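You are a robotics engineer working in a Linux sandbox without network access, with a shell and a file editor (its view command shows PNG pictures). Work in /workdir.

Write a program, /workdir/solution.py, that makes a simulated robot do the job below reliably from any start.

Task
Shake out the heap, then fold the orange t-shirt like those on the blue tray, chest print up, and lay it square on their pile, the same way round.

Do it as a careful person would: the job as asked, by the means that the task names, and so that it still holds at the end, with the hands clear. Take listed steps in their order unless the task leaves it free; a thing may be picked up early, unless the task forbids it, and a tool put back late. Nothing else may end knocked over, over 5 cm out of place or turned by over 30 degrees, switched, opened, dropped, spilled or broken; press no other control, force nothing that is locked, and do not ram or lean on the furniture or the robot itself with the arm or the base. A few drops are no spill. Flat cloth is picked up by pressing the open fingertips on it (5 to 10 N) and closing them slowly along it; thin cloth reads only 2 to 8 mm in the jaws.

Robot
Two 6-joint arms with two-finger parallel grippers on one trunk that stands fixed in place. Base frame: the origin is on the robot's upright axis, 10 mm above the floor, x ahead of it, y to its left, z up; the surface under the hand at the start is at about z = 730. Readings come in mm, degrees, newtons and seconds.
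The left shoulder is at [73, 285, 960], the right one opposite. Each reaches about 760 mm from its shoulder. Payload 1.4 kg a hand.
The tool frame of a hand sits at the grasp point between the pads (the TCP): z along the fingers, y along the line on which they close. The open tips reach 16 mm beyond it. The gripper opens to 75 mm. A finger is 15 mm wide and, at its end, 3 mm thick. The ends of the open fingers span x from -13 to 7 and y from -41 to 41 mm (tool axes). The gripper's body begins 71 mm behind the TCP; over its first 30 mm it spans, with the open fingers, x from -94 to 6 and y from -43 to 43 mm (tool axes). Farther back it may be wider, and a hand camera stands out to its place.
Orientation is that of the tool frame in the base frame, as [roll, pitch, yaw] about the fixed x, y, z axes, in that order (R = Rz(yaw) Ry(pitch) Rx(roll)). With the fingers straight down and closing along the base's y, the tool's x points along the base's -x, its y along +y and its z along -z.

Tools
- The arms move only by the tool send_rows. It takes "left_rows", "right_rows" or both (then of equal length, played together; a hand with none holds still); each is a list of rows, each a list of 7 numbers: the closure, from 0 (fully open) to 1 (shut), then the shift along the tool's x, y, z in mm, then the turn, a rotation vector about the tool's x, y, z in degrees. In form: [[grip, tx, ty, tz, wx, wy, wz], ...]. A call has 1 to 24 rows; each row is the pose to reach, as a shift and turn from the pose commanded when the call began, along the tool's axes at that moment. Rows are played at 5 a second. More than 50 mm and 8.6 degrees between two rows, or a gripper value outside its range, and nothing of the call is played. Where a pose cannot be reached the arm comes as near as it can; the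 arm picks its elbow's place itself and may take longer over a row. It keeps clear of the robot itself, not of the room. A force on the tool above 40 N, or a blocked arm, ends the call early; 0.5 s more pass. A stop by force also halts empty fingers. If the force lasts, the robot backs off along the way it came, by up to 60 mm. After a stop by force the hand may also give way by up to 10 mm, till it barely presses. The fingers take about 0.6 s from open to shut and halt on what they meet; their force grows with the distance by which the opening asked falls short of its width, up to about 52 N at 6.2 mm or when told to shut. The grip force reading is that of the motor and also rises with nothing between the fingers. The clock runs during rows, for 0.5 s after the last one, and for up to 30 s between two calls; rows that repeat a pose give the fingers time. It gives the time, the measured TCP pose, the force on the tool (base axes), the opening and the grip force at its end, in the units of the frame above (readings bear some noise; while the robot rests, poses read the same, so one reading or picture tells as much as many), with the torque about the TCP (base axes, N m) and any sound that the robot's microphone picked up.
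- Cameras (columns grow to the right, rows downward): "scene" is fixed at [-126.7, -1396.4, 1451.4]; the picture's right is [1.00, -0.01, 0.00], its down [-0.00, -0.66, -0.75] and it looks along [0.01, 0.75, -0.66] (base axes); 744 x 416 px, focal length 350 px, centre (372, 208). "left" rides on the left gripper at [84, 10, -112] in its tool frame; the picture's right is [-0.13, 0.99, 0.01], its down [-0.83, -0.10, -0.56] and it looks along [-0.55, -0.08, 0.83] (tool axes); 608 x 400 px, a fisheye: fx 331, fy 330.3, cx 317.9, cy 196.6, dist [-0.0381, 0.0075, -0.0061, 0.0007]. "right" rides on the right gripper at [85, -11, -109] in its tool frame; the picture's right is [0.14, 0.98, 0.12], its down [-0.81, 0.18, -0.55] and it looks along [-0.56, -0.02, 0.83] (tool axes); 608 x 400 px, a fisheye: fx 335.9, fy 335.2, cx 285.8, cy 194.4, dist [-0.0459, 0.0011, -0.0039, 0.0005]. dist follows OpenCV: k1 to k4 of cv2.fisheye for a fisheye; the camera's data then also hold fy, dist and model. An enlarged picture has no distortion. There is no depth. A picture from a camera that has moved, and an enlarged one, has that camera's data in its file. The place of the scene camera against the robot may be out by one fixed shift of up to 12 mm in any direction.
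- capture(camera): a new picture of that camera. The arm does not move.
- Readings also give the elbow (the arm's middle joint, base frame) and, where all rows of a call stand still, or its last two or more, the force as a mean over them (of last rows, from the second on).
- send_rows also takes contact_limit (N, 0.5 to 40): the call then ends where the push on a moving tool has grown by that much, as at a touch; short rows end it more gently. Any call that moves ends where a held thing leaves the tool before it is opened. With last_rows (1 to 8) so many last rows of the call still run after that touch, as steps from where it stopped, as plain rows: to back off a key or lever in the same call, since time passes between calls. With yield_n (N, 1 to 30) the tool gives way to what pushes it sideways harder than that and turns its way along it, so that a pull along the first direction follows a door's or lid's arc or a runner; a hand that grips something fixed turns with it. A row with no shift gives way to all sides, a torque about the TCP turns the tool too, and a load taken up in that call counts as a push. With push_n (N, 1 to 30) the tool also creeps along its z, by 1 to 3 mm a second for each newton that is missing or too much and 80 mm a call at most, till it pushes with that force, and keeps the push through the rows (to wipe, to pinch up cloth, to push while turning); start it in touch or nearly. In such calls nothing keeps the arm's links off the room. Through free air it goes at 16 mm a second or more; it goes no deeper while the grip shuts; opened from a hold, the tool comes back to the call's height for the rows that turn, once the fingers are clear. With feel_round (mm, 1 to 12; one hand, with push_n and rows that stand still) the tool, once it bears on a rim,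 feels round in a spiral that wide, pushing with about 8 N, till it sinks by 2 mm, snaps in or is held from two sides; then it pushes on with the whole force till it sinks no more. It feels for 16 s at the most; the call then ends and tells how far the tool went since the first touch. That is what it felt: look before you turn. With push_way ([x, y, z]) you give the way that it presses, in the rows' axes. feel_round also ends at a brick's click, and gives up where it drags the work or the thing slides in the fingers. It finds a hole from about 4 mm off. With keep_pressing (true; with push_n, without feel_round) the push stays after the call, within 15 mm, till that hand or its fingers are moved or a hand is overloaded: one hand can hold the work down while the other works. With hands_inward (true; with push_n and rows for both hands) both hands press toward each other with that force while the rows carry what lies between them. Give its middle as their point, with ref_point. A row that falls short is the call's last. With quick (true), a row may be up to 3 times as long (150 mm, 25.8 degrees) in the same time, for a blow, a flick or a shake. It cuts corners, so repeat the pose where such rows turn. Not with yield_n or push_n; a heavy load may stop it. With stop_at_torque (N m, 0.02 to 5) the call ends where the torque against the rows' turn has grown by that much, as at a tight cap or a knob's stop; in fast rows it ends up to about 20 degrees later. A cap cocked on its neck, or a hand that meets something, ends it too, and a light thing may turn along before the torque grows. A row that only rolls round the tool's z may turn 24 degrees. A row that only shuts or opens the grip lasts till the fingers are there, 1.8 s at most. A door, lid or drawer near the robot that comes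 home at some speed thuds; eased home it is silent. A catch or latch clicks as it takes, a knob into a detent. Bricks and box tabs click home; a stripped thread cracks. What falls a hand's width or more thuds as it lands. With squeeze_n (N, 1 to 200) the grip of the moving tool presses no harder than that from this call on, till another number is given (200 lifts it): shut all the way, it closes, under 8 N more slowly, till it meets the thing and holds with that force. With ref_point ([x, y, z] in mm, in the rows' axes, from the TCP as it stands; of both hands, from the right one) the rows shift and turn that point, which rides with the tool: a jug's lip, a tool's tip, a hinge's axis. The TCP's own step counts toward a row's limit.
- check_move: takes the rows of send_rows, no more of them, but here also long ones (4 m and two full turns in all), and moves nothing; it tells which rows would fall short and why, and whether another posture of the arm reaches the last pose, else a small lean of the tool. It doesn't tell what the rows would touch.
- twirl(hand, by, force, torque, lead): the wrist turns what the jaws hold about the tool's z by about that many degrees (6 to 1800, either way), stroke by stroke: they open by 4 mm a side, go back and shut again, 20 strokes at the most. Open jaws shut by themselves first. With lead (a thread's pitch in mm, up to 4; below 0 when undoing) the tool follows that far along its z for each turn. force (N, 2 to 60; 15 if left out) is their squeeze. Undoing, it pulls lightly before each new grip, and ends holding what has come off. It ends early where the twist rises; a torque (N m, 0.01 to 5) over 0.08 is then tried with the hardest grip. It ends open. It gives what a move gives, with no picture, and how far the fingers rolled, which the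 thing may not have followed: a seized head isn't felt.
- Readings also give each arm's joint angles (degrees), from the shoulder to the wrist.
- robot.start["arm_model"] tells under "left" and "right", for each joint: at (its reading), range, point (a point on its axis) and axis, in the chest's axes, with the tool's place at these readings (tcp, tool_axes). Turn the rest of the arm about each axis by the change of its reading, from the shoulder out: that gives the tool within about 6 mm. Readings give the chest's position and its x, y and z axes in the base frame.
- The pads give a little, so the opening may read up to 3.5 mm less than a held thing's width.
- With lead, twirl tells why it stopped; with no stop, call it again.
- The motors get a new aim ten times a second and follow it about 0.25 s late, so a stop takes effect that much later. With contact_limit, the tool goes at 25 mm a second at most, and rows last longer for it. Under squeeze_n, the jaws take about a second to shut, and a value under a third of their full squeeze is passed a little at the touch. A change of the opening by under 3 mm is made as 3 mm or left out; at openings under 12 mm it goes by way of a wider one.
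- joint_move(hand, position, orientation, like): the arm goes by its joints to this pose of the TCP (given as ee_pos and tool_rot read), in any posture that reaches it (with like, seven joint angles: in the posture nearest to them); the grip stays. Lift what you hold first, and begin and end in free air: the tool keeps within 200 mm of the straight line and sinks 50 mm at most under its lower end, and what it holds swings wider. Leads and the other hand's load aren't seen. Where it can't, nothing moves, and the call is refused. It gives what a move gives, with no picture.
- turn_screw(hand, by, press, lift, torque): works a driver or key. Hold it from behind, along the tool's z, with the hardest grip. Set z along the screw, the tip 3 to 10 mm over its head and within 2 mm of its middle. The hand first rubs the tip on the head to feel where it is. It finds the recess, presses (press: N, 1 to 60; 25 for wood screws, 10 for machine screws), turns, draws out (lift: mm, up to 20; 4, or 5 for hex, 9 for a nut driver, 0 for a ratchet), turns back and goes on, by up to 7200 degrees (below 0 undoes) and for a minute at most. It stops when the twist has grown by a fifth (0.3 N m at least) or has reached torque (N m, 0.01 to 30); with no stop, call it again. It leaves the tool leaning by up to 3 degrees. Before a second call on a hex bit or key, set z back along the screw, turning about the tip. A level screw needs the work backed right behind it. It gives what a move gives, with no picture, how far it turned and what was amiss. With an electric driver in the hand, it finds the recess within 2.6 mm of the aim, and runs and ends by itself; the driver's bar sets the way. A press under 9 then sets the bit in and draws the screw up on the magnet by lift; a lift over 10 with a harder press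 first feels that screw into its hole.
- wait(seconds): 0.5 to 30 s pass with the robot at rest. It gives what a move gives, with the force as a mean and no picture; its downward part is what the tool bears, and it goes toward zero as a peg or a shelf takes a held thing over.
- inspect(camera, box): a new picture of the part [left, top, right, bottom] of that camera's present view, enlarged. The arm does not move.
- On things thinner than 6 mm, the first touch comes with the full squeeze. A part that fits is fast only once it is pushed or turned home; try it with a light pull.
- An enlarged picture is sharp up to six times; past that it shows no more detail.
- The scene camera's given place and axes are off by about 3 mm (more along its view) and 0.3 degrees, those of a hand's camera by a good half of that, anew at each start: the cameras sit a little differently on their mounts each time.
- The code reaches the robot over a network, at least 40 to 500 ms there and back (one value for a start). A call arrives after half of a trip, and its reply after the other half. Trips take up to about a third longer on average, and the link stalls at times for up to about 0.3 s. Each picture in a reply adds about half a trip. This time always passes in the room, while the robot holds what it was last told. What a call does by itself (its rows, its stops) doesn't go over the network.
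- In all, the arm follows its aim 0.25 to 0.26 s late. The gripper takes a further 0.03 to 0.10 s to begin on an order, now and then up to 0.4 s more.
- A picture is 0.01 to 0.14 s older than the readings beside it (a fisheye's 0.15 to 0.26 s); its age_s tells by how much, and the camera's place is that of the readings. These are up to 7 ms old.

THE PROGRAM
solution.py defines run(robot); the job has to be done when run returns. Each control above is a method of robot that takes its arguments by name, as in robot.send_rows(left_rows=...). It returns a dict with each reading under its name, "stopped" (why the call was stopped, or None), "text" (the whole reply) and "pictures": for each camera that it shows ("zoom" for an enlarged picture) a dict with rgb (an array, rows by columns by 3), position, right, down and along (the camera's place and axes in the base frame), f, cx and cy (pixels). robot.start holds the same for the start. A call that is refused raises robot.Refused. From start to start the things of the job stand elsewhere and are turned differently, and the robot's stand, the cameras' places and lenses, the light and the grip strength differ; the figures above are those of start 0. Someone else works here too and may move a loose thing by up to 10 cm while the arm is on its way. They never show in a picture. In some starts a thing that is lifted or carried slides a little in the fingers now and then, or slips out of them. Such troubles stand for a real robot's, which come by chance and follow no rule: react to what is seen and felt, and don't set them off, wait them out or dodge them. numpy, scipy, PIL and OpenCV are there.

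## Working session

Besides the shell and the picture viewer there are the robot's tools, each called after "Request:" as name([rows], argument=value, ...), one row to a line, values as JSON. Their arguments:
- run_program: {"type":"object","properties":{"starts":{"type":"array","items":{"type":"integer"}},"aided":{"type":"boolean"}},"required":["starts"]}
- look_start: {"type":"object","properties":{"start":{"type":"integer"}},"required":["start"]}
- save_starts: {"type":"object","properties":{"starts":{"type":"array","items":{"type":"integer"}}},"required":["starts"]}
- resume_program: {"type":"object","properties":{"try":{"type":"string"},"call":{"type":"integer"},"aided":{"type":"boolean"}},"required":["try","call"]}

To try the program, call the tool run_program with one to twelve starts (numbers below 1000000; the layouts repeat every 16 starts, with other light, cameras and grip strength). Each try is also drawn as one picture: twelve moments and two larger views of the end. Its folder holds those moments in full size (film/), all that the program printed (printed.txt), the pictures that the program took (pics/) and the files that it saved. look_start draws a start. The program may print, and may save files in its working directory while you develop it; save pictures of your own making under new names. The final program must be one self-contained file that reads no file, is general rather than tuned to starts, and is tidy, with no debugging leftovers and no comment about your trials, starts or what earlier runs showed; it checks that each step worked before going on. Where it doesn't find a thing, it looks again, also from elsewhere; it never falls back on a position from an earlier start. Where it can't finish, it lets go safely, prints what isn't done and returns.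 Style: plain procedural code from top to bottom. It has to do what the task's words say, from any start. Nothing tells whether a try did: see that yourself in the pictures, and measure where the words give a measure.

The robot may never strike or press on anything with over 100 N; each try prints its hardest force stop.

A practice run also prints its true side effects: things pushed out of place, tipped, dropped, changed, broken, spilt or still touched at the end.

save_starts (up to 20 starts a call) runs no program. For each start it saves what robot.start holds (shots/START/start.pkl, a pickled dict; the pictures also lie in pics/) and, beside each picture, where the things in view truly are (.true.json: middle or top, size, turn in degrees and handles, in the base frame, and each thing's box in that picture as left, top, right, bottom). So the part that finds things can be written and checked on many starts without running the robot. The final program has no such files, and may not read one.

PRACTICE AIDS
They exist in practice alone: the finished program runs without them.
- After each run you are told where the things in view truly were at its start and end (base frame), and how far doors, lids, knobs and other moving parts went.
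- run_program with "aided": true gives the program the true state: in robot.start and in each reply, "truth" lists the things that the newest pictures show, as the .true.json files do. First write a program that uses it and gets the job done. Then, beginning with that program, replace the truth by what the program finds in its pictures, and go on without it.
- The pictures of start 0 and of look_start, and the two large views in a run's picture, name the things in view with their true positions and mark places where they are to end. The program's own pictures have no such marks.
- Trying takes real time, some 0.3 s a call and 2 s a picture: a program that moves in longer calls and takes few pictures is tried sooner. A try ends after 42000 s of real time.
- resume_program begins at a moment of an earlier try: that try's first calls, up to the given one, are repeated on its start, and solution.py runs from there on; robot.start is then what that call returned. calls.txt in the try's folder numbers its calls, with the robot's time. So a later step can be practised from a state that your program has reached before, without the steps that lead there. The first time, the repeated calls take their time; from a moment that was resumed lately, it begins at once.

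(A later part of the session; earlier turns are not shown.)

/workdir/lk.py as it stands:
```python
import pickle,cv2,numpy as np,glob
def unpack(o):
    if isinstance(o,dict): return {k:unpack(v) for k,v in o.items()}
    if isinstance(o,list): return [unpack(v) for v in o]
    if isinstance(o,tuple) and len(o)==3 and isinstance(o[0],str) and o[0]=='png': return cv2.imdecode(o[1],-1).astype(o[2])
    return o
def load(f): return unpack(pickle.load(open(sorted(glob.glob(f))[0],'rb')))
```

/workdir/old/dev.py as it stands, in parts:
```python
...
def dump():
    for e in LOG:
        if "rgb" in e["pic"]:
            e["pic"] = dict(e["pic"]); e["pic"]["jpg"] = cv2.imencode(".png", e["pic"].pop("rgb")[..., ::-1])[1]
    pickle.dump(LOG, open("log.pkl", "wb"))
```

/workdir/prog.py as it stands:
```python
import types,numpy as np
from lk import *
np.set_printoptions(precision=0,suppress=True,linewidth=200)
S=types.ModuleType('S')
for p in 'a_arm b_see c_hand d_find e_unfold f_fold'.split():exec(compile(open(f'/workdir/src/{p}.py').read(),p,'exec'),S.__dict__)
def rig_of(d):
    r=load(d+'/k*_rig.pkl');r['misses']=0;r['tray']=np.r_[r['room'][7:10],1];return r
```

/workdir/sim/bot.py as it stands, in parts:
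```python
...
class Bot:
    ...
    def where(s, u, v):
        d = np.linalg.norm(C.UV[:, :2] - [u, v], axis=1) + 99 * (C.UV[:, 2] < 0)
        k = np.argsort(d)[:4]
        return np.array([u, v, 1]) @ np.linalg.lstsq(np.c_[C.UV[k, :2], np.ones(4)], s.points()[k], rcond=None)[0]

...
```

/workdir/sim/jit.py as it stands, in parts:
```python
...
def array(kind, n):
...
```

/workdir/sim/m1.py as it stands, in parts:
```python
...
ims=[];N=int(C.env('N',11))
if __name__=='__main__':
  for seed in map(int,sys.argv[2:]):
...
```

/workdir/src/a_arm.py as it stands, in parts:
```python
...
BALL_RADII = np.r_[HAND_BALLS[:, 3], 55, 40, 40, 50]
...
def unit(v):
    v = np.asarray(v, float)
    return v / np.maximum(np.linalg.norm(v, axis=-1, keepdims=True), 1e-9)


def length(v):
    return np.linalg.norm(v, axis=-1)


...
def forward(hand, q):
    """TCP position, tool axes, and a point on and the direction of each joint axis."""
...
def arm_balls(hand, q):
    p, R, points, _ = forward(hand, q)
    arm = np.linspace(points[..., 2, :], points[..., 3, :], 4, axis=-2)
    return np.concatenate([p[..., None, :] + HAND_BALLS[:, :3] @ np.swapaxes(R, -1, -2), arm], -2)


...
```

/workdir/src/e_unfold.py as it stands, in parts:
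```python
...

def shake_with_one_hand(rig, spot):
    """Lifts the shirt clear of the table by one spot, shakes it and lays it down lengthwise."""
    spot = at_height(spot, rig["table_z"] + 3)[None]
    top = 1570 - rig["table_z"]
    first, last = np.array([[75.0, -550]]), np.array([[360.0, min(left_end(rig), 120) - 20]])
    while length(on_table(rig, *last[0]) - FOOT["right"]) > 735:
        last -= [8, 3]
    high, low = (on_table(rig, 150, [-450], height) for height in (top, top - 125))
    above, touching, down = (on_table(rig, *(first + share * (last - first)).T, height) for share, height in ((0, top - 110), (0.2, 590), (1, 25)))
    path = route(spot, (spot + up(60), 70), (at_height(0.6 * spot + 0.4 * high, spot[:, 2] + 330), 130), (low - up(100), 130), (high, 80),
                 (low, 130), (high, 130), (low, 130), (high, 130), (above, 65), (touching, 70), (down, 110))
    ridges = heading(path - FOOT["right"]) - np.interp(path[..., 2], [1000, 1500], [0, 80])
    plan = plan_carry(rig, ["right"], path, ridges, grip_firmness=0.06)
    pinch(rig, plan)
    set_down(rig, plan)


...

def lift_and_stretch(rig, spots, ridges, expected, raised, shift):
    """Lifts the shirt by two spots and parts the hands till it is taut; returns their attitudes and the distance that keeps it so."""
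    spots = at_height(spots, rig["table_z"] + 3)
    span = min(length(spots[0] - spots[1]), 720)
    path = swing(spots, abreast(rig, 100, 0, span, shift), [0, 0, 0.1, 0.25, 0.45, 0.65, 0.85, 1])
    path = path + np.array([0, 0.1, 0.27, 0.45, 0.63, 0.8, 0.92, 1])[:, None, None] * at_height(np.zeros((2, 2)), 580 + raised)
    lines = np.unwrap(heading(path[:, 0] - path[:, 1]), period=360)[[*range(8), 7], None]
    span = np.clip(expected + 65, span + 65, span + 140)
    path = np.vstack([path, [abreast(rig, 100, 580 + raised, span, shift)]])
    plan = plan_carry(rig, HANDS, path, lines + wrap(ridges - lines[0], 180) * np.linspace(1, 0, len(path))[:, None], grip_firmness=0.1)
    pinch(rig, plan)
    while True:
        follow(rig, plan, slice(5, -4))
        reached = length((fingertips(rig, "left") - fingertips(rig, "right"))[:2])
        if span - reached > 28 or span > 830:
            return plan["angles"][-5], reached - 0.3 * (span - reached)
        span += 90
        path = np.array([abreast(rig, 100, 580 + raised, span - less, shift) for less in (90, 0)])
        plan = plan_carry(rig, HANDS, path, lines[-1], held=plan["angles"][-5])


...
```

```bash
cd /workdir; cat src/dev.py src/g_main.py src/dev2.py; cat build.sh; cat solution.py | head -80; ls
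```

```text
import pickle, time, os, traceback
np.set_printoptions(precision=1, suppress=True, linewidth=200)
LOG = []


def note(*a):
    with open("log.txt", "a") as f:
        print(*a, file=f)


def pack(o):
    if isinstance(o, dict):
        return {k: 0 if k == "field" else (("png", cv2.imencode(".png", v.astype(np.uint8))[1], v.dtype) if k in ("rgb", "free", "shirt", "cloth") else pack(v)) for k, v in o.items() if k not in ("robot", "log", "bare")}
    if isinstance(o, list):
        return [pack(v) for v in o]
    return o


def keep(tag, o):
    pickle.dump(pack(o), open(f"k{len(LOG):02d}_{tag}.pkl", "wb"))
    LOG.append(tag)


class Spy:
    def __init__(s, robot):
        s.r, s.start, s.Refused, s.truth, s.t0, s.clock = robot, robot.start, robot.Refused, {}, time.time(), robot.start.get("clock", 0)
        s.calls = 0

    def __getattr__(s, name):
        def call(**kw):
            t = time.time()
            r = getattr(s.r, name)(**kw)
            seen = set()
            s.calls += 1
            for thing in r.get("truth") or []:
                n = thing["name"] + ("2" if thing["name"] in seen else "")
                seen.add(n)
                s.truth[n] = thing
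            if name in ("send_rows", "wait"):
                n = max([len(kw.get(h + "_rows", [])) for h in HANDS])
                note(f"[{r['clock']:.1f} +{r['clock'] - s.clock:.1f} w{time.time() - t:.0f}/{time.time() - s.t0:.0f}] {name} n{n} {'Q' if kw.get('quick') else ''}", r["stopped"] or "",
                     *[f"{h[0]}: {np.array(r[h + '_ee_pos'])} F{np.array(r[h + '_ft_force'])} g{r[h + '_grip_width']}/{r[h + '_grasp_force']}" for h in HANDS if h + "_rows" in kw])
                extra = [l for l in r["text"].splitlines() if not l.startswith(("left_", "right_", "clock", "chest", "truth")) and "joints allow" not in l]
                if extra:
                    note("    TEXT", " | ".join(extra)[:600])
                s.clock = r["clock"]
            return r
        return call


def new_rig(robot):
    rig = {"robot": Spy(robot), "reply": robot.start, "misses": 0, "bunches": 0, "shakes": 0, "tray_home": None}
    rig["aim"] = {hand: np.r_[read_joints(rig, hand), 1 - robot.start[hand + "_grip_width"] / 75] for hand in HANDS}
    SCENE.append(robot.start["pictures"].get("scene"))
    return rig


def which_start(robot):
    for n in range(16):
        if np.allclose(pickle.load(open(f"/workdir/shots/{n}/start.pkl", "rb"))["left_ee_pos"], robot.start["left_ee_pos"], atol=0.6):
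            return n


def look(rig):
    views, zooms = [], []
    for k, q in enumerate(OVERVIEW):
        travel(rig, {"left": np.r_[q * MIRROR, 1], "right": np.r_[q, 1]}, rest=1)
        views += [take_view(rig, hand) for hand in HANDS]
        zooms += [take_view(rig, hand, [150, 0, 450, 300]) for hand in HANDS]
    side = scene_zoom(rig, (480, -30, 760), 600)
    locate_tray(rig, views)
    keep("look", dict(views=views, zooms=zooms, side=side, tray=rig["tray"], truth=dict(rig["robot"].truth)))
    note("LOOK", len(LOG) - 1)
    note("TRAY", rig["tray"], "calls", rig["robot"].calls)
    return views


T0, LIMIT = time.time(), 95


def out_of_time():
    return time.time() - T0 > LIMIT * 60 or os.path.exists("/workdir/ctl/stop")


def scene_zoom(rig, at, radius):
    cam = SCENE[0]
    (u, v), r = project(cam, np.array(at, float)), radius * cam["f"] / length(np.array(at) - cam["position"])
    h, w = cam["rgb"].shape[:2]
    try:
        return rig["robot"].inspect(camera="scene", box=[int(max(u - r, 0)), int(max(v - r * 0.7, 0)), int(min(u + r, w)), int(min(v + r * 0.7, h))])["pictures"]["zoom"]
    except Exception as e:
        note("zoom", e)


def snap(rig, tag, cams=()):
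    tips = np.array([fingertips(rig, h) for h in HANDS])
    pics = [scene_zoom(rig, tips.mean(0) - [0, 0, (tips[:, 2].mean() - rig["table_z"]) / 2], 450)] + [rig["robot"].capture(camera=c)["pictures"][c] for c in cams]
    keep("snap_" + tag, dict(pics=pics, truth=dict(rig["robot"].truth), tips=tips))
    note("SNAP", len(LOG) - 1, tag, tips.ravel())


SCENE = []
SNAPS = {"lay_on_pile": (7, 21, -9, -4), "fold_in_half": (-12, -4), "fold_near_side": (-4,)}
plain_plan_carry, plain_set_down = plan_carry, set_down


def caller():
    return [f.name for f in traceback.extract_stack() if f.name not in ("carry", "plan_carry", "set_down", "caller")][-1]


def plan_carry(rig, *a, **k):
    try:
        p = plain_plan_carry(rig, *a, **k)
    except Trouble as e:
        v = e.__traceback__.tb_next.tb_frame.f_locals
        m = margins(rig, v["hands"], v["path"], v["angles"])
        note("NOPLAN", caller(), v["room"].round(), m.argmin(-1), v["path"][4].ravel(), v["angles"][4].ravel())
        raise
    room = margins(rig, p["hands"], p["path"], p["angles"])
    if len(p["path"]) > 11:
        note("PLAN", caller(), len(p["path"]), room.min().round(), *np.unravel_index(room.argmin(), room.shape), p["path"][4].ravel(), p["angles"][4].ravel(), p["path"][-5].ravel(), p["angles"][-5].ravel())
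    return p


def set_down(rig, plan, first=5, *a):
    for stop in SNAPS.get(caller(), ()):
        stop %= len(plan["path"])
        follow(rig, plan, slice(first, stop))
        snap(rig, caller(), HANDS)
        first = stop
    plain_set_down(rig, plan, first, *a)


# ---------------------------------------------------------------- the job

def is_neat(shape, size):
    """Whether a folded shirt has this length and width, straight sides and full corners."""
    note("NEAT", shape["pose"], round(shape["length"]), round(shape["width"]), round(shape["fill"], 3), shape["sides"][:, ::4].round().ravel())
    sides = shape["sides"]
    return (abs(shape["length"] - size[0]) < 0.06 * size[0] and abs(shape["width"] - size[1]) < 20 and np.ptp(sides) < size[1] + 26
            and np.abs(sides - np.median(sides, 1)[:, None]).max() < 14 and shape["fill"] > 0.92)


def next_step(rig, state, way, size):
    """Checks how the last step came out and makes the next one. Returns the state that should follow and the heading from collar to hem."""
    sight = look_at_table(rig)
    if state == "folded":
        pose, shown = fit_side(rig, sight, side_grips(rig, sight, fit_shirt(rig, sight)[0], SIDE_GRIPS)[3])
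        far, crooked = far_fold(sight, pose)
        note("FAR", pose, (shown * 100).round(), far, crooked, len(sight["print"]))
        if lies_flat(shown) and len(sight["print"]) < 100 and np.abs(far - size[1] / 2).max() < FAR_TOLERANCE and crooked < 0.6 * FAR_TOLERANCE:
            fold_near_side(rig, sight, pose, size[1] + 0.4 * (far.mean() - size[1] / 2) - far)
            return "strip", pose[2]
    if state == "strip":
        strip = measure(sight["shirt"], way)
        grips = near_side_grips(strip)
        if not is_neat(strip, (HALF_OUTLINE[-1, 1], size[1])):
            shake_with_both_hands(rig, grips, way, length(grips[0] - grips[1]), (0, 1), 700)
            return "spread", None
        if table_coordinates(rig, grips)[:, 0].max() > 100:
            pull_nearer(rig, strip)
            return "strip", way
        fold_in_half(rig, strip)
        return "packet", way
    if state == "packet":
        if is_neat(measure(sight["shirt"], 90), size):
            sight, pile = bring_tray_in_reach(rig)
            lay_on_pile(rig, measure(sight["shirt"], 90), pile, direction(way)[1] < 0)
            return "laid", pile
    return shake_again(rig, sight, state, size[1]), None


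FAR_TOLERANCE = 24


def job(rig, state="heap", way=None):
    pile = find_pile(rig, look(rig))
    size = pile["length"], pile["width"] - 4
    note("PILE", pile["pose"], size)
    for _ in range(STEPS):
        try:
            note("STATE", state, way, rig["tray_home"])
            state, way = next_step(rig, state, way, size)
            rig["misses"] = 0
        except Trouble as trouble:
            note("TROUBLE", trouble)
            rig["misses"] += 1
            if rig["misses"] > 1 or any(holds(rig, hand) and fingertips(rig, hand)[2] > rig["table_z"] + 40 for hand in HANDS):
                state = "heap"
            let_go_safely(rig)
        if state == "laid" or out_of_time():
            break
    look(rig)
    put_tray_back(rig)


STEPS = 16


def run(robot):
    rig = new_rig(robot)
    if robot.start["clock"] > 1:
        return resume(rig)
    globals().update(VARIANTS.get(which_start(robot), {}))
    hold_still(rig)
    survey(rig)
    keep("rig", rig)
    job(rig)


A = dict(FAR_GRIPS=np.array([[11.0, 72.0], [52.0, 647.0]]), FOLD_BACK=2.0)
VARIANTS = {1: A, 3: A, 5: A}
FAR_TOLERANCE = 45
strict_is_neat = is_neat


def is_neat(shape, size):
    note("STRICT", strict_is_neat(shape, size))
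    return abs(shape["length"] - size[0]) < 80 and abs(shape["width"] - size[1]) < 60
#!/bin/bash
# build.sh parts... -> solution.py
cd /workdir; cat "$@" > solution.py; python3 -m py_compile solution.py
import itertools

import numpy as np
import cv2
from scipy import linalg, ndimage, optimize
from scipy.spatial.transform import Rotation

HANDS = ("left", "right")
MIRROR = np.array([-1, 1, 1, 1, -1, -1])

# Arm geometry in mm and degrees, joint stiffness in N m per radian.
FOOT = {"left": np.array([60.0, 300.0, 960.0]), "right": np.array([60.0, -300.0, 960.0])}
FEET = np.array([FOOT[hand] for hand in HANDS])
SHOULDER, UPPER, FORE, FORE_BEND, WRIST, FINGER, TCP_OFFSET = 20.0, 264.0, 252.2, 13.77, 74.1, 166.2, 44.3
Q_MIN = np.array([-140.0, -88.0, 25.0, -88.0, -88.0, -118.0])
Q_MAX = np.array([140.0, 118.0, 165.0, 88.0, 88.0, 118.0])
STIFFNESS = np.array([80.0, 80.0, 80.0, 10.0, 10.0, 10.0])
LINK_MASS = np.array([0.0, 1.3, 0.9, 0.45, 0.35, 0.6])
TIP = np.array([3.0, 0.0, 16.0])
HAND_CORNERS = np.array([[102, 0, -95], [102, 0, -128], [-94, 60, -71], [-94, -60, -71], [6, 60, -71], [6, -60, -71]], float)
HAND_BALLS = np.array([[-5, 0, -10, 28], [-35, 0, -55, 45], [-44, 30, -95, 52], [-44, -30, -95, 52], [-60, 0, -165, 60],
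                       [84, 0, -110, 28], [30, 0, -115, 20]], float)
BALL_RADII = np.r_[HAND_BALLS[:, 3], 55, 40, 40, 50]
# Front, half width and top of the trunk; front, half width and underside of the head.
TRUNK, HEAD = (178.0, 490.0, 858.0), (50.0, 110.0, 1380.0)
FINGERS_DOWN = np.diag([-1.0, 1.0, -1.0])


class Trouble(Exception):
    """A step could not be carried out as planned."""


# ---------------------------------------------------------------- geometry

def unit(v):
    v = np.asarray(v, float)
    return v / np.maximum(np.linalg.norm(v, axis=-1, keepdims=True), 1e-9)


def length(v):
    return np.linalg.norm(v, axis=-1)


def heading(v):
    return np.degrees(np.arctan2(v[..., 1], v[..., 0]))


def direction(degrees):
    return np.stack([np.cos(np.radians(degrees)), np.sin(np.radians(degrees))], -1)


def wrap(degrees, period=360.0):
    return (degrees + period / 2) % period - period / 2


def turn(axis, degrees):
    """Rotation matrices about the axis x (0), y (1) or z (2)."""
    a = np.radians(np.asarray(degrees, float))
    i, j = (axis + 1) % 3, (axis + 2) % 3
    R = np.zeros(a.shape + (3, 3))
    R[..., axis, axis] = 1
    R[..., i, i] = R[..., j, j] = np.cos(a)
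    R[..., j, i] = np.sin(a)
    R[..., i, j] = -np.sin(a)
    return R


def attitude(yaw, tilt, side=0.0):
    """Tool axes for pinching a ridge that runs toward yaw; the fingers lean along it by tilt and to its left by side."""
    return turn(2, yaw) @ turn(1, -np.asarray(tilt, float)) @ turn(0, side) @ FINGERS_DOWN


def forward(hand, q):
    """TCP position, tool axes, and a point on and the direction of each joint axis."""
    A = turn(2, q[..., 0])
    upper, fore, B = (A @ turn(1, q[..., 1:last].sum(-1) - bend) for last, bend in ((2, 0), (3, FORE_BEND), (4, 0)))
    R = B @ turn(0, -q[..., 4]) @ turn(2, q[..., 5])
    none = np.zeros(A.shape[:-1])
    links = np.stack([none, SHOULDER * A[..., 0], UPPER * upper[..., 2], FORE * fore[..., 2], WRIST * B[..., 2], none], -2)
    points = FOOT[hand] + np.cumsum(links, -2)
__pycache__
a.log
b.log
b.sh
build.sh
cache.py
chain.py
ctl
ed.py
fake.py
fits.py
hires.py
lk.py
mont.py
old
pics
prog.py
q.py
runs
shots
show.py
sim
sn.py
solution.py
src
start0
t3.py
t4.py
t5.py
t6.py
t7.py
t8.py
t9.py
tf.py
top.log
tp.py
tq.py
v
vw.py
```

```bash
cd /workdir; tail -60 solution.py; ls runs; ls sim; cat tp.py
```

```text
    except Trouble as e:
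        v = e.__traceback__.tb_next.tb_frame.f_locals
        m = margins(rig, v["hands"], v["path"], v["angles"])
        note("NOPLAN", caller(), v["room"].round(), m.argmin(-1), v["path"][4].ravel(), v["angles"][4].ravel())
        raise
    room = margins(rig, p["hands"], p["path"], p["angles"])
    if len(p["path"]) > 11:
        note("PLAN", caller(), len(p["path"]), room.min().round(), *np.unravel_index(room.argmin(), room.shape), p["path"][4].ravel(), p["angles"][4].ravel(), p["path"][-5].ravel(), p["angles"][-5].ravel())
    return p


def set_down(rig, plan, first=5, *a):
    for stop in SNAPS.get(caller(), ()):
        stop %= len(plan["path"])
        follow(rig, plan, slice(first, stop))
        snap(rig, caller(), HANDS)
        first = stop
    plain_set_down(rig, plan, first, *a)


def run(robot):
    import re
    rig = new_rig(robot)
    hold_still(rig)
    go(rig, {"left": np.r_[20, 10, 90, 70, 0, 0, 1.], "right": np.r_[-20, 10, 90, 70, 0, 0, 1.]})
    rig.update(errors={h: np.zeros(24) for h in HANDS}, table_z=735)
    rng, out = np.random.default_rng(int(robot.start["left_ee_pos"][0] * 10)), []

    def check(qs, ds):
        rows = {}
        for h, q, s in zip(HANDS, qs, (1, -1)):
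            p0, R0 = forward(h, rig["aim"][h])[:2]
            seq = [q + s * d * np.eye(6)[0] for d in ds]
            rows[h + "_rows"] = [np.r_[1, (p - p0) @ R0, Rotation.from_matrix(R0.T @ R).as_rotvec(degrees=True)].tolist()
                                 for p, R in (forward(h, x)[:2] for x in list(np.linspace(rig["aim"][h][:6], seq[0], 4)[1:3]) + seq)]
        text = robot.check_move(**rows)["text"]
        hits = [int(x) - 3 for x in re.findall(r"rows? (\d+)[^;()]*?meet the other", text)]
        return (min(hits) if hits else None), text

    while time.time() - T0 < 240:
        y = rng.uniform(-300, rng.choice([350, 0]))
        line = rng.choice([170, 150, 90, 10], p=[.5, .2, .2, .1]) + rng.normal(0, 10)
        tips = at_height([rng.uniform(350, 500), y] + np.outer([1, -1], direction(line)) * 108, 738 + rng.choice([0, 0, 150, 300]))
        angles = np.c_[rng.uniform(-180, 180, 2), rng.normal(0, 28, (2, 2))]
        if margins(rig, HANDS, tips, angles)[:70].min() < 3:
            continue
        qs = [true_joints(rig, h, tips[i], attitude(*angles[i])) for i, h in enumerate(HANDS)]
        try:
            ds = np.linspace(26, -16, 22)
            k, text = check(qs, ds)
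            if len(out) < 3:
                note(k, text[:500])
            if k is None or k < 1:
                continue
            ds = np.r_[26, np.linspace(ds[k - 1] + 1, ds[k] - 2, 21)]
            k, text = check(qs, ds)
            out.append((qs, ds, k, text))
        except robot.Refused as e:
            note("REFUSED", str(e)[:200])
    pickle.dump(out, open("meet.pkl", "wb"))
003_start0
004_start1
004_start10
004_start11
004_start12
004_start2
004_start3
004_start4
004_start5
004_start6
004_start7
004_start8
004_start9
005_start0
005_start1
006_start0
006_start1
006_start2
006_start4
006_start6
006_start7
007_start4
008_start0
008_start1
008_start3
008_start4
008_start6
008_start9
009_start4
010_start9
011_start0
011_start1
011_start3
011_start4
011_start6
011_start9
012_start1
012_start2
012_start3
012_start4
012_start5
012_start6
013_start1
014_start1
014_start2
014_start3
014_start4
bot.py
cat.py
cloth.py
data
dry.py
f1.py
f2.py
g1.py
g2.py
heaps
jit.py
l1.py
m1.py
t1.py
t2.py
t3.py
tj.py
two.sh
u1.py
u2.py
from prog import *
import pickle
res=[]
def carry(rig,path,ridges,leans=0.0,**k):
    try:
        p=S.plan_carry(rig,S.HANDS,path,ridges,leans);m=S.margins(rig,S.HANDS,p['path'],p['angles']);res.append('%d@%d/%d'%(m.min(),*np.unravel_index(m.argmin(),m.shape)))
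    except S.Trouble:res.append('X')
S.carry=carry
for n in range(1,13):
    rig=pickle.load(open(f'v/rig{n}.pkl','rb'));res=[]
    d=max(32,290-S.on_table(rig,0,-100)[0])-22+130
    for left in (20,50,80,110):
        c=S.on_table(rig,d,left-660);strip=dict(pose=np.r_[c[:2],rig['table_yaw']+90,1],length=660,sides=np.array([[-130.]*9,[130.]*9]))
        S.fold_in_half(rig,strip)
    print(n,rig['room'][[0,2,4]],res)
```

View /workdir/start0/pics/000_scene.png

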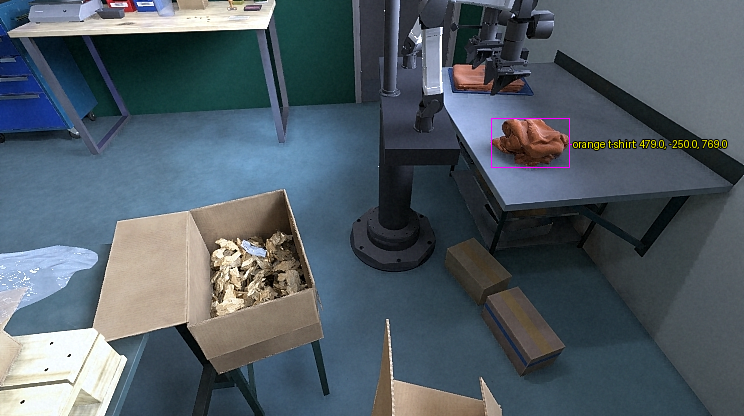

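```bash
cd /workdir; cat prog.py; cat > tm.py <<'E'
from prog import *
import pickle,re,collections
D=[]
for n in range(1,5):
    D+=pickle.load(open(f'runs/014_start{n}/meet.pkl','rb'))
print(len(D))
print(D[0][3][:900])
c=collections.Counter()
rows=[]
for qs,ds,k,text in D:
    if k is None or k<2: continue
    d=(ds[k]+ds[k-1])/2
    q=[qs[0]+d*np.eye(6)[0],qs[1]-d*np.eye(6)[0]]
    m=re.search(r"meet the other[^;]*",text)
    c[m.group(0)[:90]]+=1
    rows.append(q)
print(len(rows));print(c.most_common(30))
pickle.dump(np.array(rows),open('v/meet.pkl','wb'))
E
export OMP_NUM_THREADS=1; python3 tm.py
```

```text
import types,numpy as np
from lk import *
np.set_printoptions(precision=0,suppress=True,linewidth=200)
S=types.ModuleType('S')
for p in 'a_arm b_see c_hand d_find e_unfold f_fold'.split():exec(compile(open(f'/workdir/src/{p}.py').read(),p,'exec'),S.__dict__)
def rig_of(d):
    r=load(d+'/k*_rig.pkl');r['misses']=0;r['tray']=np.r_[r['room'][7:10],1];return r
1088
left hand would fall short: row 11 (row 11: the arm would meet the other arm; short by 3.0 mm and 0.0 degrees; another posture of the arm reaches the last pose)
252
[('meet the other arm', 252)]
```

```bash
cd /workdir; cat > tm2.py <<'E'
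from prog import *
import pickle,re,collections
D=[]
for n in range(1,5):
    D+=pickle.load(open(f'runs/014_start{n}/meet.pkl','rb'))
print(collections.Counter(d[2] for d in D))
for d in [d for d in D if d[2] is None][:6]+[d for d in D if d[2] is not None and d[2]<2][:6]: print(d[2],d[1][[1,-1]],d[3][:300].replace('\n',' | '))
E
python3 tm2.py
```

```text
Counter({None: 821, 12: 36, 9: 36, 7: 31, 8: 30, 10: 29, 13: 28, 11: 27, 6: 19, 1: 15, 14: 7, 15: 3, 16: 3, 21: 2, 2: 1})
None [21. 16.] every row is in reach
None [ -5. -10.] every row is in reach
None [13.  8.] every row is in reach
None [-11. -16.] every row is in reach
None [13.  8.] every row is in reach
None [5. 0.] every row is in reach
1 [-1. -6.] left hand would fall short: row 4 (row 4: the arm would meet the other arm; short by 61.0 mm and 8.0 degrees; another posture of the arm reaches the last pose) | right hand would fall short: row 4, 14, 15, 16 (row 4: the arm would meet the other arm; short by 68.0 mm and 9.0 degrees; another posture o
1 [-3. -8.] right hand would fall short: row 4, 13, 14, 15, 16, 17, 18, 19, 20, 21, 22, 23, 24 (row 4: the arm would meet the other arm; short by 54.0 mm and 6.0 degrees; another posture of the arm reaches the last pose)
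1 [-11. -16.] left hand would fall short: row 4 (row 4: the arm would meet the other arm; short by 61.0 mm and 8.0 degrees; no clear posture reaches the last pose from here) | right hand would fall short: row 4 (row 4: the arm would meet the other arm; short by 60.0 mm and 8.0 degrees; another posture of the arm re
1 [ -9. -14.] left hand would fall short: row 4, 5, 6, 7, 8, 9, 10, 11, 12, 13, 14, 15, 16, 17, 18, 19, 20, 21, 22, 23, 24 (row 4: the arm can't take that pose from this posture; short by 239.0 mm and 241.0 degrees; no clear posture reaches the last pose from here) | right hand would fall short: row 4 (row 4: the a
1 [-1. -6.] left hand would fall short: row 4 (row 4: the arm can't take that pose from this posture; short by 168.0 mm and 219.0 degrees; another posture of the arm reaches the last pose) | right hand would fall short: row 4 (row 4: the arm would meet the other arm; short by 61.0 mm and 8.0 degrees; another post
1 [-13. -18.] left hand would fall short: row 4, 5, 6, 7, 8, 9, 10, 11, 12, 13, 14, 15, 16, 17, 18, 19, 20, 21, 22, 23, 24 (row 4: the arm would meet the other arm; short by 103.0 mm and 121.0 degrees; no clear posture reaches the last pose from here) | right hand would fall short: row 4 (row 4: the arm would meet 
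```

```bash
cd /workdir; cat > tm2.py <<'E'
from prog import *
import pickle,re,collections
D=[]
for n in range(1,5):
    D+=pickle.load(open(f'runs/014_start{n}/meet.pkl','rb'))
e=np.eye(6)[0]
def gap(qs,a,b):
    g=S.length(S.arm_balls('left',qs[0]+a*e)[:,None]-S.arm_balls('right',qs[1]-b*e)[None])-S.BALL_RADII-S.BALL_RADII[:,None]
    return int(g.min()),*map(int,np.unravel_index(g.argmin(),g.shape))
for qs,ds,k,t in [d for d in D if d[2] and d[2]>=2][:24]:
    print(k,ds[[k,-1]],gap(qs,ds[k],ds[k]),t.replace(' hand would fall short','').replace('the arm would ','').replace('; another posture of the arm reaches the last pose','').replace('\n',' | ')[:170])
print([gap(d[0],d[1][-1],d[1][-1])[0] for d in D if d[2] is None][:80])
E
python3 tm2.py; head -c 1500 runs/014_start1/log.txt
```

```text
8 [5. 2.] (4, 4, 4) left: row 11 (row 11: meet the other arm; short by 3.0 mm and 0.0 degrees)
10 [-11. -14.] (-22, 3, 4) right: row 13 (row 13: meet the other arm; short by 4.0 mm and 0.0 degrees)
10 [9. 6.] (22, 4, 5) right: row 13, 14, 15, 16, 17 (row 13: meet the other arm; short by 5.0 mm and 1.0 degrees)
11 [-16. -18.] (-25, 2, 4) right: row 14, 15, 16, 17, 18, 19, 20, 21, 22, 23, 24 (row 14: meet the other arm; short by 4.0 mm and 0.0 degrees)
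12 [ -8. -10.] (-9, 5, 4) left: row 15 (row 15: meet the other arm; short by 4.0 mm and 0.0 degrees)
10 [-15. -18.] (-5, 10, 8) right: row 13, 14, 15 (row 13: meet the other arm; short by 3.0 mm and 0.0 degrees)
10 [15. 12.] (10, 2, 4) left: row 13, 14, 15, 16, 17, 18, 19, 20, 21, 22, 23, 24 (row 13: meet the other arm; short by 2.0 mm and 354.0 degrees)
2 [-13. -18.] (77, 5, 4) left: row 4, 5, 6, 7, 8, 9, 10, 11, 12, 13, 14, 15, 16, 17, 18, 19, 20, 21, 22, 23, 24 (row 4: joint 6 at its end (1 is at the shoulder); short by 103.0 mm and 107.0 degr
9 [-15. -18.] (-68, 3, 2) left: row 12 (row 12: meet the other arm; short by 4.0 mm and 0.0 degrees)
8 [ -9. -12.] (16, 4, 10) right: row 11, 12, 13, 14, 15, 16, 17, 18, 19, 20, 21, 22 (row 11: meet the other arm; short by 3.0 mm and 0.0 degrees)
7 [-0. -4.] (8, 10, 7) right: row 10 (row 10: meet the other arm; short by 3.0 mm and 0.0 degrees)
10 [ -7. -10.] (-25, 3, 2) left: row 13 (row 13: meet the other arm; short by 4.0 mm and 0.0 degrees)
8 [ -7. -10.] (-7, 2, 8) left: row 11 (row 11: meet the other arm; short by 4.0 mm and 0.0 degrees)
7 [-12. -16.] (-36, 2, 2) left: row 10, 18, 19, 20 (row 10: meet the other arm; short by 2.0 mm and 340.0 degrees)
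9 [ 1. -2.] (-3, 10, 10) left: row 12, 13, 14, 15, 16, 17, 18, 19, 20, 21, 22, 23, 24 (row 12: meet the other arm; short by 4.0 mm and 0.0 degrees)
9 [-3. -6.] (23, 5, 2) right: row 12, 13, 14, 15, 16, 17, 18, 19, 20, 21, 22, 23, 24 (row 12: meet the other arm; short by 3.0 mm and 0.0 degrees)
14 [-0. -2.] (8, 4, 9) right: row 17, 18, 19, 20, 21, 22, 23, 24 (row 17: meet the other arm; short by 3.0 mm and 0.0 degrees)
13 [-6. -8.] (-4, 2, 2) right: row 16, 17, 18, 19, 20, 21, 22, 23, 24 (row 16: meet the other arm; short by 4.0 mm and 0.0 degrees)
7 [ -6. -10.] (9, 10, 7) left: row 10 (row 10: meet the other arm; short by 3.0 mm and 0.0 degrees)
8 [-3. -6.] (-26, 2, 4) right: row 11 (row 11: meet the other arm; short by 3.0 mm and 0.0 degrees)
9 [-5. -8.] (-18, 2, 2) left: row 12, 13, 14, 15, 16, 17, 18, 19, 20, 21, 22, 23, 24 (row 12: meet the other arm; short by 2.0 mm and 335.0 degrees)
7 [12.  8.] (40, 4, 7) left: row 10 (row 10: meet the other arm; short by 3.0 mm and 356.0 degrees)
10 [ -7. -10.] (17, 2, 2) right: row 13, 14, 15, 16, 17, 18, 19, 20, 21, 22, 23, 24 (row 13: meet the other arm; short by 4.0 mm and 0.0 degrees)
14 [ -8. -10.] (-19, 5, 3) left: row 17, 18, 19, 20, 21, 22, 23, 24 (row 17: meet the other arm; short by 4.0 mm and 0.0 degrees)
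[-52, -38, -22, -60, -15, -62, -6, -49, -16, 8, -46, -49, -30, -5, -17, -37, -32, -2, 31, -55, -18, -75, -18, 2, -46, -10, -49, -37, -39, -38, -7, -16, -53, -10, 0, -57, -48, 45, -53, -14, -14, -51, -46, -40, -7, -45, -22, -68, -32, -66, -33, -3, -27, -38, -76, 0, -36, -8, -44, -26, -10, -18, 8, -75, 17, 14, -6, -39, -64, 54, -42, -40, -56, -55, -21, -5, -27, 49, -69, 0]
[3.7 +3.7 w2/3] send_rows n7 Q  l: [358.4 405.7 991.9] F[-1.5 -0.8 -0.9] g0.0/36.6 r: [ 355.5 -408.   992.8] F[-1.  -0.4  0. ] g0.0/40.9
11 left hand would fall short: row 14, 15 (row 14: the arm would meet the other arm; short by 10.0 mm and 2.0 degrees; another posture of the arm reaches the last pose)
right hand would fall short: row 15 (row 15: the arm would meet the other arm; short by 9.0 mm and 1.0 degrees; another posture of the arm reaches the last pose)
None left hand would fall short: row 23, 24 (row 23: the arm would meet the robot's body; short by 20.0 mm and 2.0 degrees; no clear posture reaches the last pose from here; it does with the tool turned by [-22.0, 20.0, 6.0] degrees about the base axes)
None right hand would fall short: row 23, 24 (row 23: joint 6 at its end (1 is at the shoulder); short by 7.0 mm and 134.0 degrees; another posture of the arm reaches the last pose)
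None every row is in reach
None every row is in reach
None left hand would fall short: row 15, 16, 17, 18, 19, 20, 21, 22, 23, 24 (row 15: joint 4 at its end (1 is at the shoulder); short by 16.0 mm and 347.0 degrees; no clear posture reaches the last pose from here)
None every row is in reach
None left hand would fall short: row 22, 23, 24 (row 22: the arm would meet the robot's body; short by 14.0 mm and 2.0 degrees; no clear posture reaches the last pose from here)
15 left hand would fall short: row 19, 20 (row 19: the arm would meet the other arm; short by 12.0 mm and 2.0 degrees; no c
```

```bash
cd /workdir; cat > tm.py <<'E'
from prog import *
import pickle,re,sys
D=[]
for n in range(1,5):
    D+=pickle.load(open(f'runs/014_start{n}/meet.pkl','rb'))
e=np.eye(6)[0]
Q=[];Y=[]
for qs,ds,k,t in D:
    if t.startswith('every'): a,b=ds[1]-1,ds[-1]+2
    elif k and k>=5 and all('meet the other' in x and float(x.split('short by ')[1].split()[0])<8 for x in t.splitlines()): a,b=min(ds[k-1]+.5,ds[1]-1),max(ds[k],ds[-1]+2)
    else: continue
    for d,y in((a,1),(b,-1),(a+4,1)):
        Q.append([qs[0]+d*e,qs[1]-d*e]);Y.append(y)
Q=np.array(Q);Y=np.array(Y);print(len(Q)//3)
def frames(h,q):
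    p,R,pts,ax=S.forward(h,q);F=[(p,R)]
    for i in(1,2,3):
        z=S.unit(pts[:,i+1]-pts[:,i]);y=ax[:,1];F.append((pts[:,i],np.stack([np.cross(y,z),y,z],-1)))
    return np.stack([f[0] for f in F],1),np.stack([f[1] for f in F],1)
FR=[frames(h,Q[:,i]) for i,h in enumerate(S.HANDS)]
def gaps(B,L):
    c=[p[:,L]+np.einsum('nkij,kj->nki',R[:,L],B[:,:3]) for p,R in FR]
    d=c[0][:,:,None]-c[1][:,None];n=S.length(d)
    return n-B[:,3]-B[:,3,None],d/n[...,None]
def report(B,L):
    g=gaps(B,L)[0].min((1,2))
    print('clear pct',np.percentile(g[0::3],[1,5,25,50]),'met pct',np.percentile(g[1::3],[50,75,95,99,100]))
    return g
def fit(B,L,free,it=500):
    B=B.copy();m=0*B;v=0*B
    for t in range(it):
        T=6*(1-t/it)+1
        g,u=gaps(B,L);gm=g.min((1,2));w=np.exp(-(g-gm[:,None,None])/T);w/=w.sum((1,2),keepdims=True)
        x=-Y*gm;dl=-Y*(1/(1+np.exp(-np.clip(x/2,-30,30))))*np.where(Y<0,2,1)*(x<45)
        w*=dl[:,None,None];G=0*B
        G[:,3]=-(w.sum((0,1))+w.sum((0,2)))
        G[:,:3]=np.einsum('nkij,nki->kj',FR[0][1][:,L],(w[...,None]*u).sum(2))-np.einsum('nkij,nki->kj',FR[1][1][:,L],(w[...,None]*u).sum(1))
        m=.9*m+.1*G;v=.99*v+.01*G*G;B-=free*(1.0*(1-t/it)+.05)*m/(np.sqrt(v/(1-.99**(t+1)))+.3)
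    return B
if __name__=='__main__':
    L=np.array([0]*7+[2]*4);B=np.vstack([S.HAND_BALLS,[[0,0,z,r] for z,r in zip(np.linspace(0,252,4),[55,40,40,50])]]);report(B,L)
    L=np.r_[L,1,1,3];B=np.vstack([B,[[0,0,190,45],[0,0,110,45],[0,0,50,45]]])
    B2=fit(B,L,np.ones_like(B));print(np.c_[L,B2]);report(B2,L)
    fr=np.ones_like(B);fr[7:,:3]=0
    B3=fit(B,L,fr);print(np.c_[L,B3]);report(B3,L)
E
export OMP_NUM_THREADS=1; time python3 tm.py
```

```text
999
clear pct [-60. -45. -19.  -0.] met pct [-12.   7.  38.  79. 132.]
[[   0.   -1.   56.    3.   19.]
 [   0.  -92.  -24.  -71.   11.]
 [   0. -101.   41.  -92.    3.]
 [   0.  -20.   26. -123.   16.]
 [   0.  -47.   -2. -172.   38.]
 [   0.   88.   -2. -131.   12.]
 [   0.    6.  -36.  -54.   18.]
 [   2.  -52.   25.   27.   67.]
 [   2.  -26.   -4.  113.   44.]
 [   2.  -12.   -0.  203.   44.]
 [   2.    3.    0.  250.   51.]
 [   1.  -23.  -10.  227.   74.]
 [   1.  -21.   12.   87.   62.]
 [   3.  -62.   -2.   65.   39.]]
clear pct [-12.  -7.  -1.   4.] met pct [ -7.  -3.   6.  46. 130.]
[[   0.   -1.   49.   11.   20.]
 [   0.  -97.  -10.  -53.    3.]
 [   0.  -82.   72. -144.   10.]
 [   0.  -57.  -55. -147.   27.]
 [   0. -123.    7. -144.    5.]
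 [   0.   88.   -1. -106.   23.]
 [   0.   -7.   61. -100.   12.]
 [   2.    0.    0.    0.   81.]
 [   2.    0.    0.   84.   31.]
 [   2.    0.    0.  168.   52.]
 [   2.    0.    0.  252.   12.]
 [   1.    0.    0.  190.   61.]
 [   1.    0.    0.  110.   61.]
 [   3.    0.    0.   50.   65.]]
clear pct [-26. -18.  -6.   2.] met pct [-9. -0. 15. 36. 98.]
real	0m31.749s
user	0m30.544s
sys	0m1.047s
```

```bash
cd /workdir; cat > tm3.py <<'E'
from tm import *
H=[[-3,40,5,14],[-3,-40,5,14],[-10,40,-30,18],[-10,-40,-30,18],[-20,35,-75,22],[-20,-35,-75,22],[-70,35,-75,22],[-70,-35,-75,22],[-44,0,-110,38],[-44,0,-170,40],[86,0,-110,22],[30,0,-120,15]]
F=[[-40,20,20,55],[-40,-20,20,55],[0,0,0,50],[-40,0,90,40],[-30,0,150,40],[-15,0,205,40],[0,0,252,48]]
U=[[0,0,264,50],[0,0,200,55],[0,0,130,55],[0,0,60,55]]
W=[[-60,0,70,38],[-40,0,30,35]]
B=np.array(H+F+U+W,float);L=np.array([0]*len(H)+[2]*len(F)+[1]*len(U)+[3]*len(W));report(B,L)
B2=fit(B,L,np.ones_like(B)*.4,300);print(np.c_[L,B2]);g=report(B2,L)
G=gaps(B2,L)[0][1::3];am=np.array([np.unravel_index(x.argmin(),x.shape) for x in G]);print(np.bincount(am.ravel()))
bad=np.flatnonzero(g[1::3]>12);print(len(bad),[(int(g[1::3][i]),*am[i].tolist()) for i in bad])
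pickle.dump((B2,L),open('v/balls.pkl','wb'))
E
export OMP_NUM_THREADS=1; time python3 tm3.py
```

```text
999
clear pct [-31. -21.  -4.   5.] met pct [-7.  1. 11. 48. 81.]
[[   0.   -5.   86.   21.   12.]
 [   0.   -0.  -30.   11.    6.]
 [   0.   13.   22.  -39.    4.]
 [   0.  -13.  -36.  -27.   12.]
 [   0.  -13.   39.  -60.   14.]
 [   0.  -18.  -21.  -67.    6.]
 [   0.  -94.   23.  -80.   13.]
 [   0.  -89.  -34.  -64.    7.]
 [   0.  -45.   10. -142.   28.]
 [   0.  -44.   -7. -171.   36.]
 [   0.   86.   -5. -123.   12.]
 [   0.   33.   -6. -124.    8.]
 [   2.  -50.   31.   34.   58.]
 [   2.  -31.  -24.   20.   60.]
 [   2.   -3.    5.   -6.   52.]
 [   2.  -46.    7.   84.   42.]
 [   2.  -26.    0.  147.   35.]
 [   2.   -9.   -0.  215.   44.]
 [   2.    1.    2.  254.   50.]
 [   1.   -6.    5.  253.   54.]
 [   1.   -9.   -1.  214.   54.]
 [   1.   -8.    2.  130.   44.]
 [   1.  -16.   12.   43.   60.]
 [   3.  -68.   -1.   79.   33.]
 [   3.  -65.   -0.   51.   33.]]
clear pct [-9. -5. -0.  4.] met pct [ -7.  -3.   4.  42. 102.]
[ 21   7   1  12  16   3  50  42  54 101 107  19  95   6   5   7  37  65 315  39  34  21  12 519 410]
25 [(16, 23, 8), (13, 24, 12), (54, 24, 12), (87, 10, 1), (29, 24, 12), (56, 24, 17), (42, 0, 0), (14, 23, 10), (69, 23, 18), (63, 24, 20), (14, 24, 19), (12, 18, 18), (19, 24, 12), (51, 24, 17), (43, 10, 9), (63, 0, 8), (31, 24, 17), (27, 18, 12), (13, 23, 18), (78, 3, 1), (39, 6, 3), (14, 6, 6), (38, 24, 16), (39, 24, 20), (102, 10, 23)]
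real	0m32.039s
user	0m27.955s
sys	0m3.988s
```

```bash
cd /workdir; cat > tm4.py <<'E'
from tm import *
H=[[-3,0,-5,28],[-15,0,-55,42],[-75,0,-80,42],[-44,0,-125,38],[-44,0,-170,38],[86,0,-118,20],[35,0,-122,14]]
F=[[-40,0,25,75],[-46,0,84,44],[-28,0,147,38],[-9,0,210,45],[0,0,252,52]]
U=[[-8,0,225,58],[-8,0,135,48],[-10,0,50,60]]
W=[[-66,0,65,41]]
B=np.array(H+F+U+W,float);L=np.array([0]*len(H)+[2]*len(F)+[1]*len(U)+[3]*len(W));report(B,L)
fr=np.ones_like(B)*.3;fr[:,1]=0;fr[:7]=0
B2=fit(B,L,fr,200);print(np.c_[L,B2]);g=report(B2,L)
G=gaps(B2,L)[0][0::3];am=np.array([np.unravel_index(x.argmin(),x.shape) for x in G]);print(np.bincount(am[g[0::3]<-8].ravel()))
E
export OMP_NUM_THREADS=1; time python3 tm4.py
```

```text
999
clear pct [-45. -24.  -9.  -3.] met pct [-14.  -8.   3.  43.  90.]
[[   0.   -3.    0.   -5.   28.]
 [   0.  -15.    0.  -55.   42.]
 [   0.  -75.    0.  -80.   42.]
 [   0.  -44.    0. -125.   38.]
 [   0.  -44.    0. -170.   38.]
 [   0.   86.    0. -118.   20.]
 [   0.   35.    0. -122.   14.]
 [   2.  -55.    0.   21.   88.]
 [   2.  -49.    0.   85.   44.]
 [   2.  -24.    0.  141.   38.]
 [   2.   -8.    0.  211.   44.]
 [   2.    5.    0.  253.   51.]
 [   1.   -7.    0.  225.   58.]
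 [   1.   -9.    0.  142.   48.]
 [   1.  -14.    0.   39.   59.]
 [   3.  -65.    0.   67.   37.]]
clear pct [-45. -23.  -4.   1.] met pct [-10.  -4.   5.  43.  92.]
[  4  33 137  21   8  78   9   3   0   0   2   4   2   0   3  28]
real	0m9.510s
user	0m8.962s
sys	0m0.519s
```

```bash
cd /workdir; grep -l fold_in_half runs/012_start*/log.txt; for n in 1 2 3 4 5 6; do echo "== $n"; grep -E "^PLAN|^\[" runs/012_start$n/log.txt | awk '/^PLAN/{printf "\n%s:", $2; c=0; next} {c++; if(c==2||c==3){s=$0; out=""; while(match(s,/g[0-9.]+\/[0-9.]+/)){out=out " " substr(s,RSTART+1,RLENGTH-1); s=substr(s,RSTART+RLENGTH)} gsub(/\/[0-9.]+/,"",out); printf " |%s", out}}' | grep -v shake_with_both | cut -c1-60 | tr '\n' ';' | sed 's/lift_and_stretch/L/g; s/shake_with_one_hand/O/g'; echo; done
```

```text
runs/012_start3/log.txt
== 1
 | 0.0 0.0 | 0.0 0.0;O: | 4.6 | 4.2;L: | 7.3 8.4 | 6.7 7.8;L: | 3.1 5.7 | 3.1 4.6;L: | 3.6 4.0 | 3.1 3.6;L: | 3.8 7.8 | 3.4 7.3;L: | 4.4 3.1 | 4.2 3.1;
== 2
 | 0.0 0.0 | 0.0 0.0;O: | 5.1 | 4.5;L: | 8.3 5.3 | 0.0 4.9;let_go_safely: | 35.8 | 0.0 0.0;O: | 8.5 | 7.4;O: | 4.2 | 2.3;L: | 6.4 4.4 | 6.0 4.0;L: | 4.2 3.5 | 3.8 3.2;L: | 6.4 4.9 | 3.8 4.7;L: | 8.5 3.2 | 7.5 3.1;L: | 3.9 4.2 | 3.9 3.9;L: | 4.4 6.1 | 4.2 5.2;L: | 3.2 3.6 | 3.2 3.2;L: | 3.2 3.5 | 3.2 3.5;L: | 3.6 3.9 | 3.5 3.5;O: | 3.6 | 2.9;L: | 6.2 6.4 | 6.0 4.9;L: | 7.2 3.6 | 3.6 3.6;
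== 3
 | 0.0 0.0 | 0.0 0.0;O: | 1.8 | 1.8;O: | 6.2 | 4.9;L: | 3.4 4.7 | 2.3 4.4;L: | 3.6 3.6 | 3.6 3.4;L: | 2.9 4.7 | 2.9 4.2;L: | 4.2 3.9 | 3.9 3.6;L: | 4.7 3.4 | 4.4 3.4;fold_near_side: | 2.3 4.7 | 2.3 4.4;pull_nearer: | 4.2 6.0 | 36.1 35.9;fold_in_half: | 48.4 48.4 | 5.2 2.1;let_go_safely: | 35.9 | 0.0 0.0;O: | 4.4 | 3.4;L: | 3.9 4.7 | 3.6 3.1;L: | 5.2 2.9 | 4.9 2.9;L: | 6.2 3.6 | 4.4 3.4;L: | 3.6 3.6 | 3.4 3.6;L: | 5.2 3.9 | 4.7 3.6;
== 4
 | 0.0 0.0 | 0.0 0.0;O: | 23.9 | 0.0;O: | 3.4 | 3.4;L: | 5.6 3.4 | 3.1 2.8;L: | 4.7 5.6 | 4.3 5.3;L: | 3.4 5.9 | 3.1 5.6;L: | 3.1 3.7 | 2.8 3.7;L: | 4.3 3.7 | 3.1 3.7;L: | 4.3 4.3 | 4.3 4.0;L: | 5.0 4.0 | 3.1 4.0;L: | 4.7 3.4 | 3.1 3.4;L: | 3.7 3.1 | 3.7 2.8;O: | 4.3 | 2.8;L: | 4.7 5.3 | 4.0 5.0;L: | 4.3 2.8 | 3.7 2.8;L: | 3.4 3.7 | 3.1 3.7;L: | 4.0 4.0 | 4.0 3.7;
== 5
 | 0.0 0.0 | 0.0 0.0;O: | 4.6 | 3.8;O: | 4.6 | 4.3;L: | 4.1 4.6 | 2.9 4.3;L: | 4.3 3.6 | 3.8 3.6;L: | 3.1 3.4 | 2.9 3.4;L: | 5.0 3.8 | 4.8 3.8;L: | 4.8 3.6 | 2.9 3.6;L: | 4.1 3.1 | 3.8 3.1;L: | 4.3 3.8 | 2.9 3.8;L: | 5.0 3.1 | 4.8 3.1;L: | 4.1 4.1 | 4.1 3.8;O: | 2.9 | 2.9;L: | 3.4 2.9 | 2.9 1.7;L: | 7.0 4.3 | 6.2 3.8;L: | 2.4 3.8 | 2.4 3.8;L: | 4.1 5.5 | 3.8 5.3;
== 6
 | 0.0 0.0 | 0.0 0.0;O: | 8.0 | 7.0;L: | 4.5 4.5 | 4.5 4.5;L: | 1.0 4.9 | 0.7 3.5;L: | 4.5 3.1 | 4.2 3.1;L: | 4.2 5.2 | 3.8 4.5;L: | 3.8 4.5 | 3.1 4.2;L: | 3.5 4.5 | 3.5 4.2;L: | 2.8 3.1 | 2.8 3.1;L: | 3.1 4.5 | 3.1 2.8;L: | 4.2 3.1 | 3.8 3.1;O: | 5.2 | 3.1;L: | 7.7 4.2 | 6.6 3.8;L: | 5.2 3.1 | 4.9 3.1;L: | 4.2 3.1 | 3.8 3.1;L: | 3.5 3.5 | 3.5 3.5;
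```

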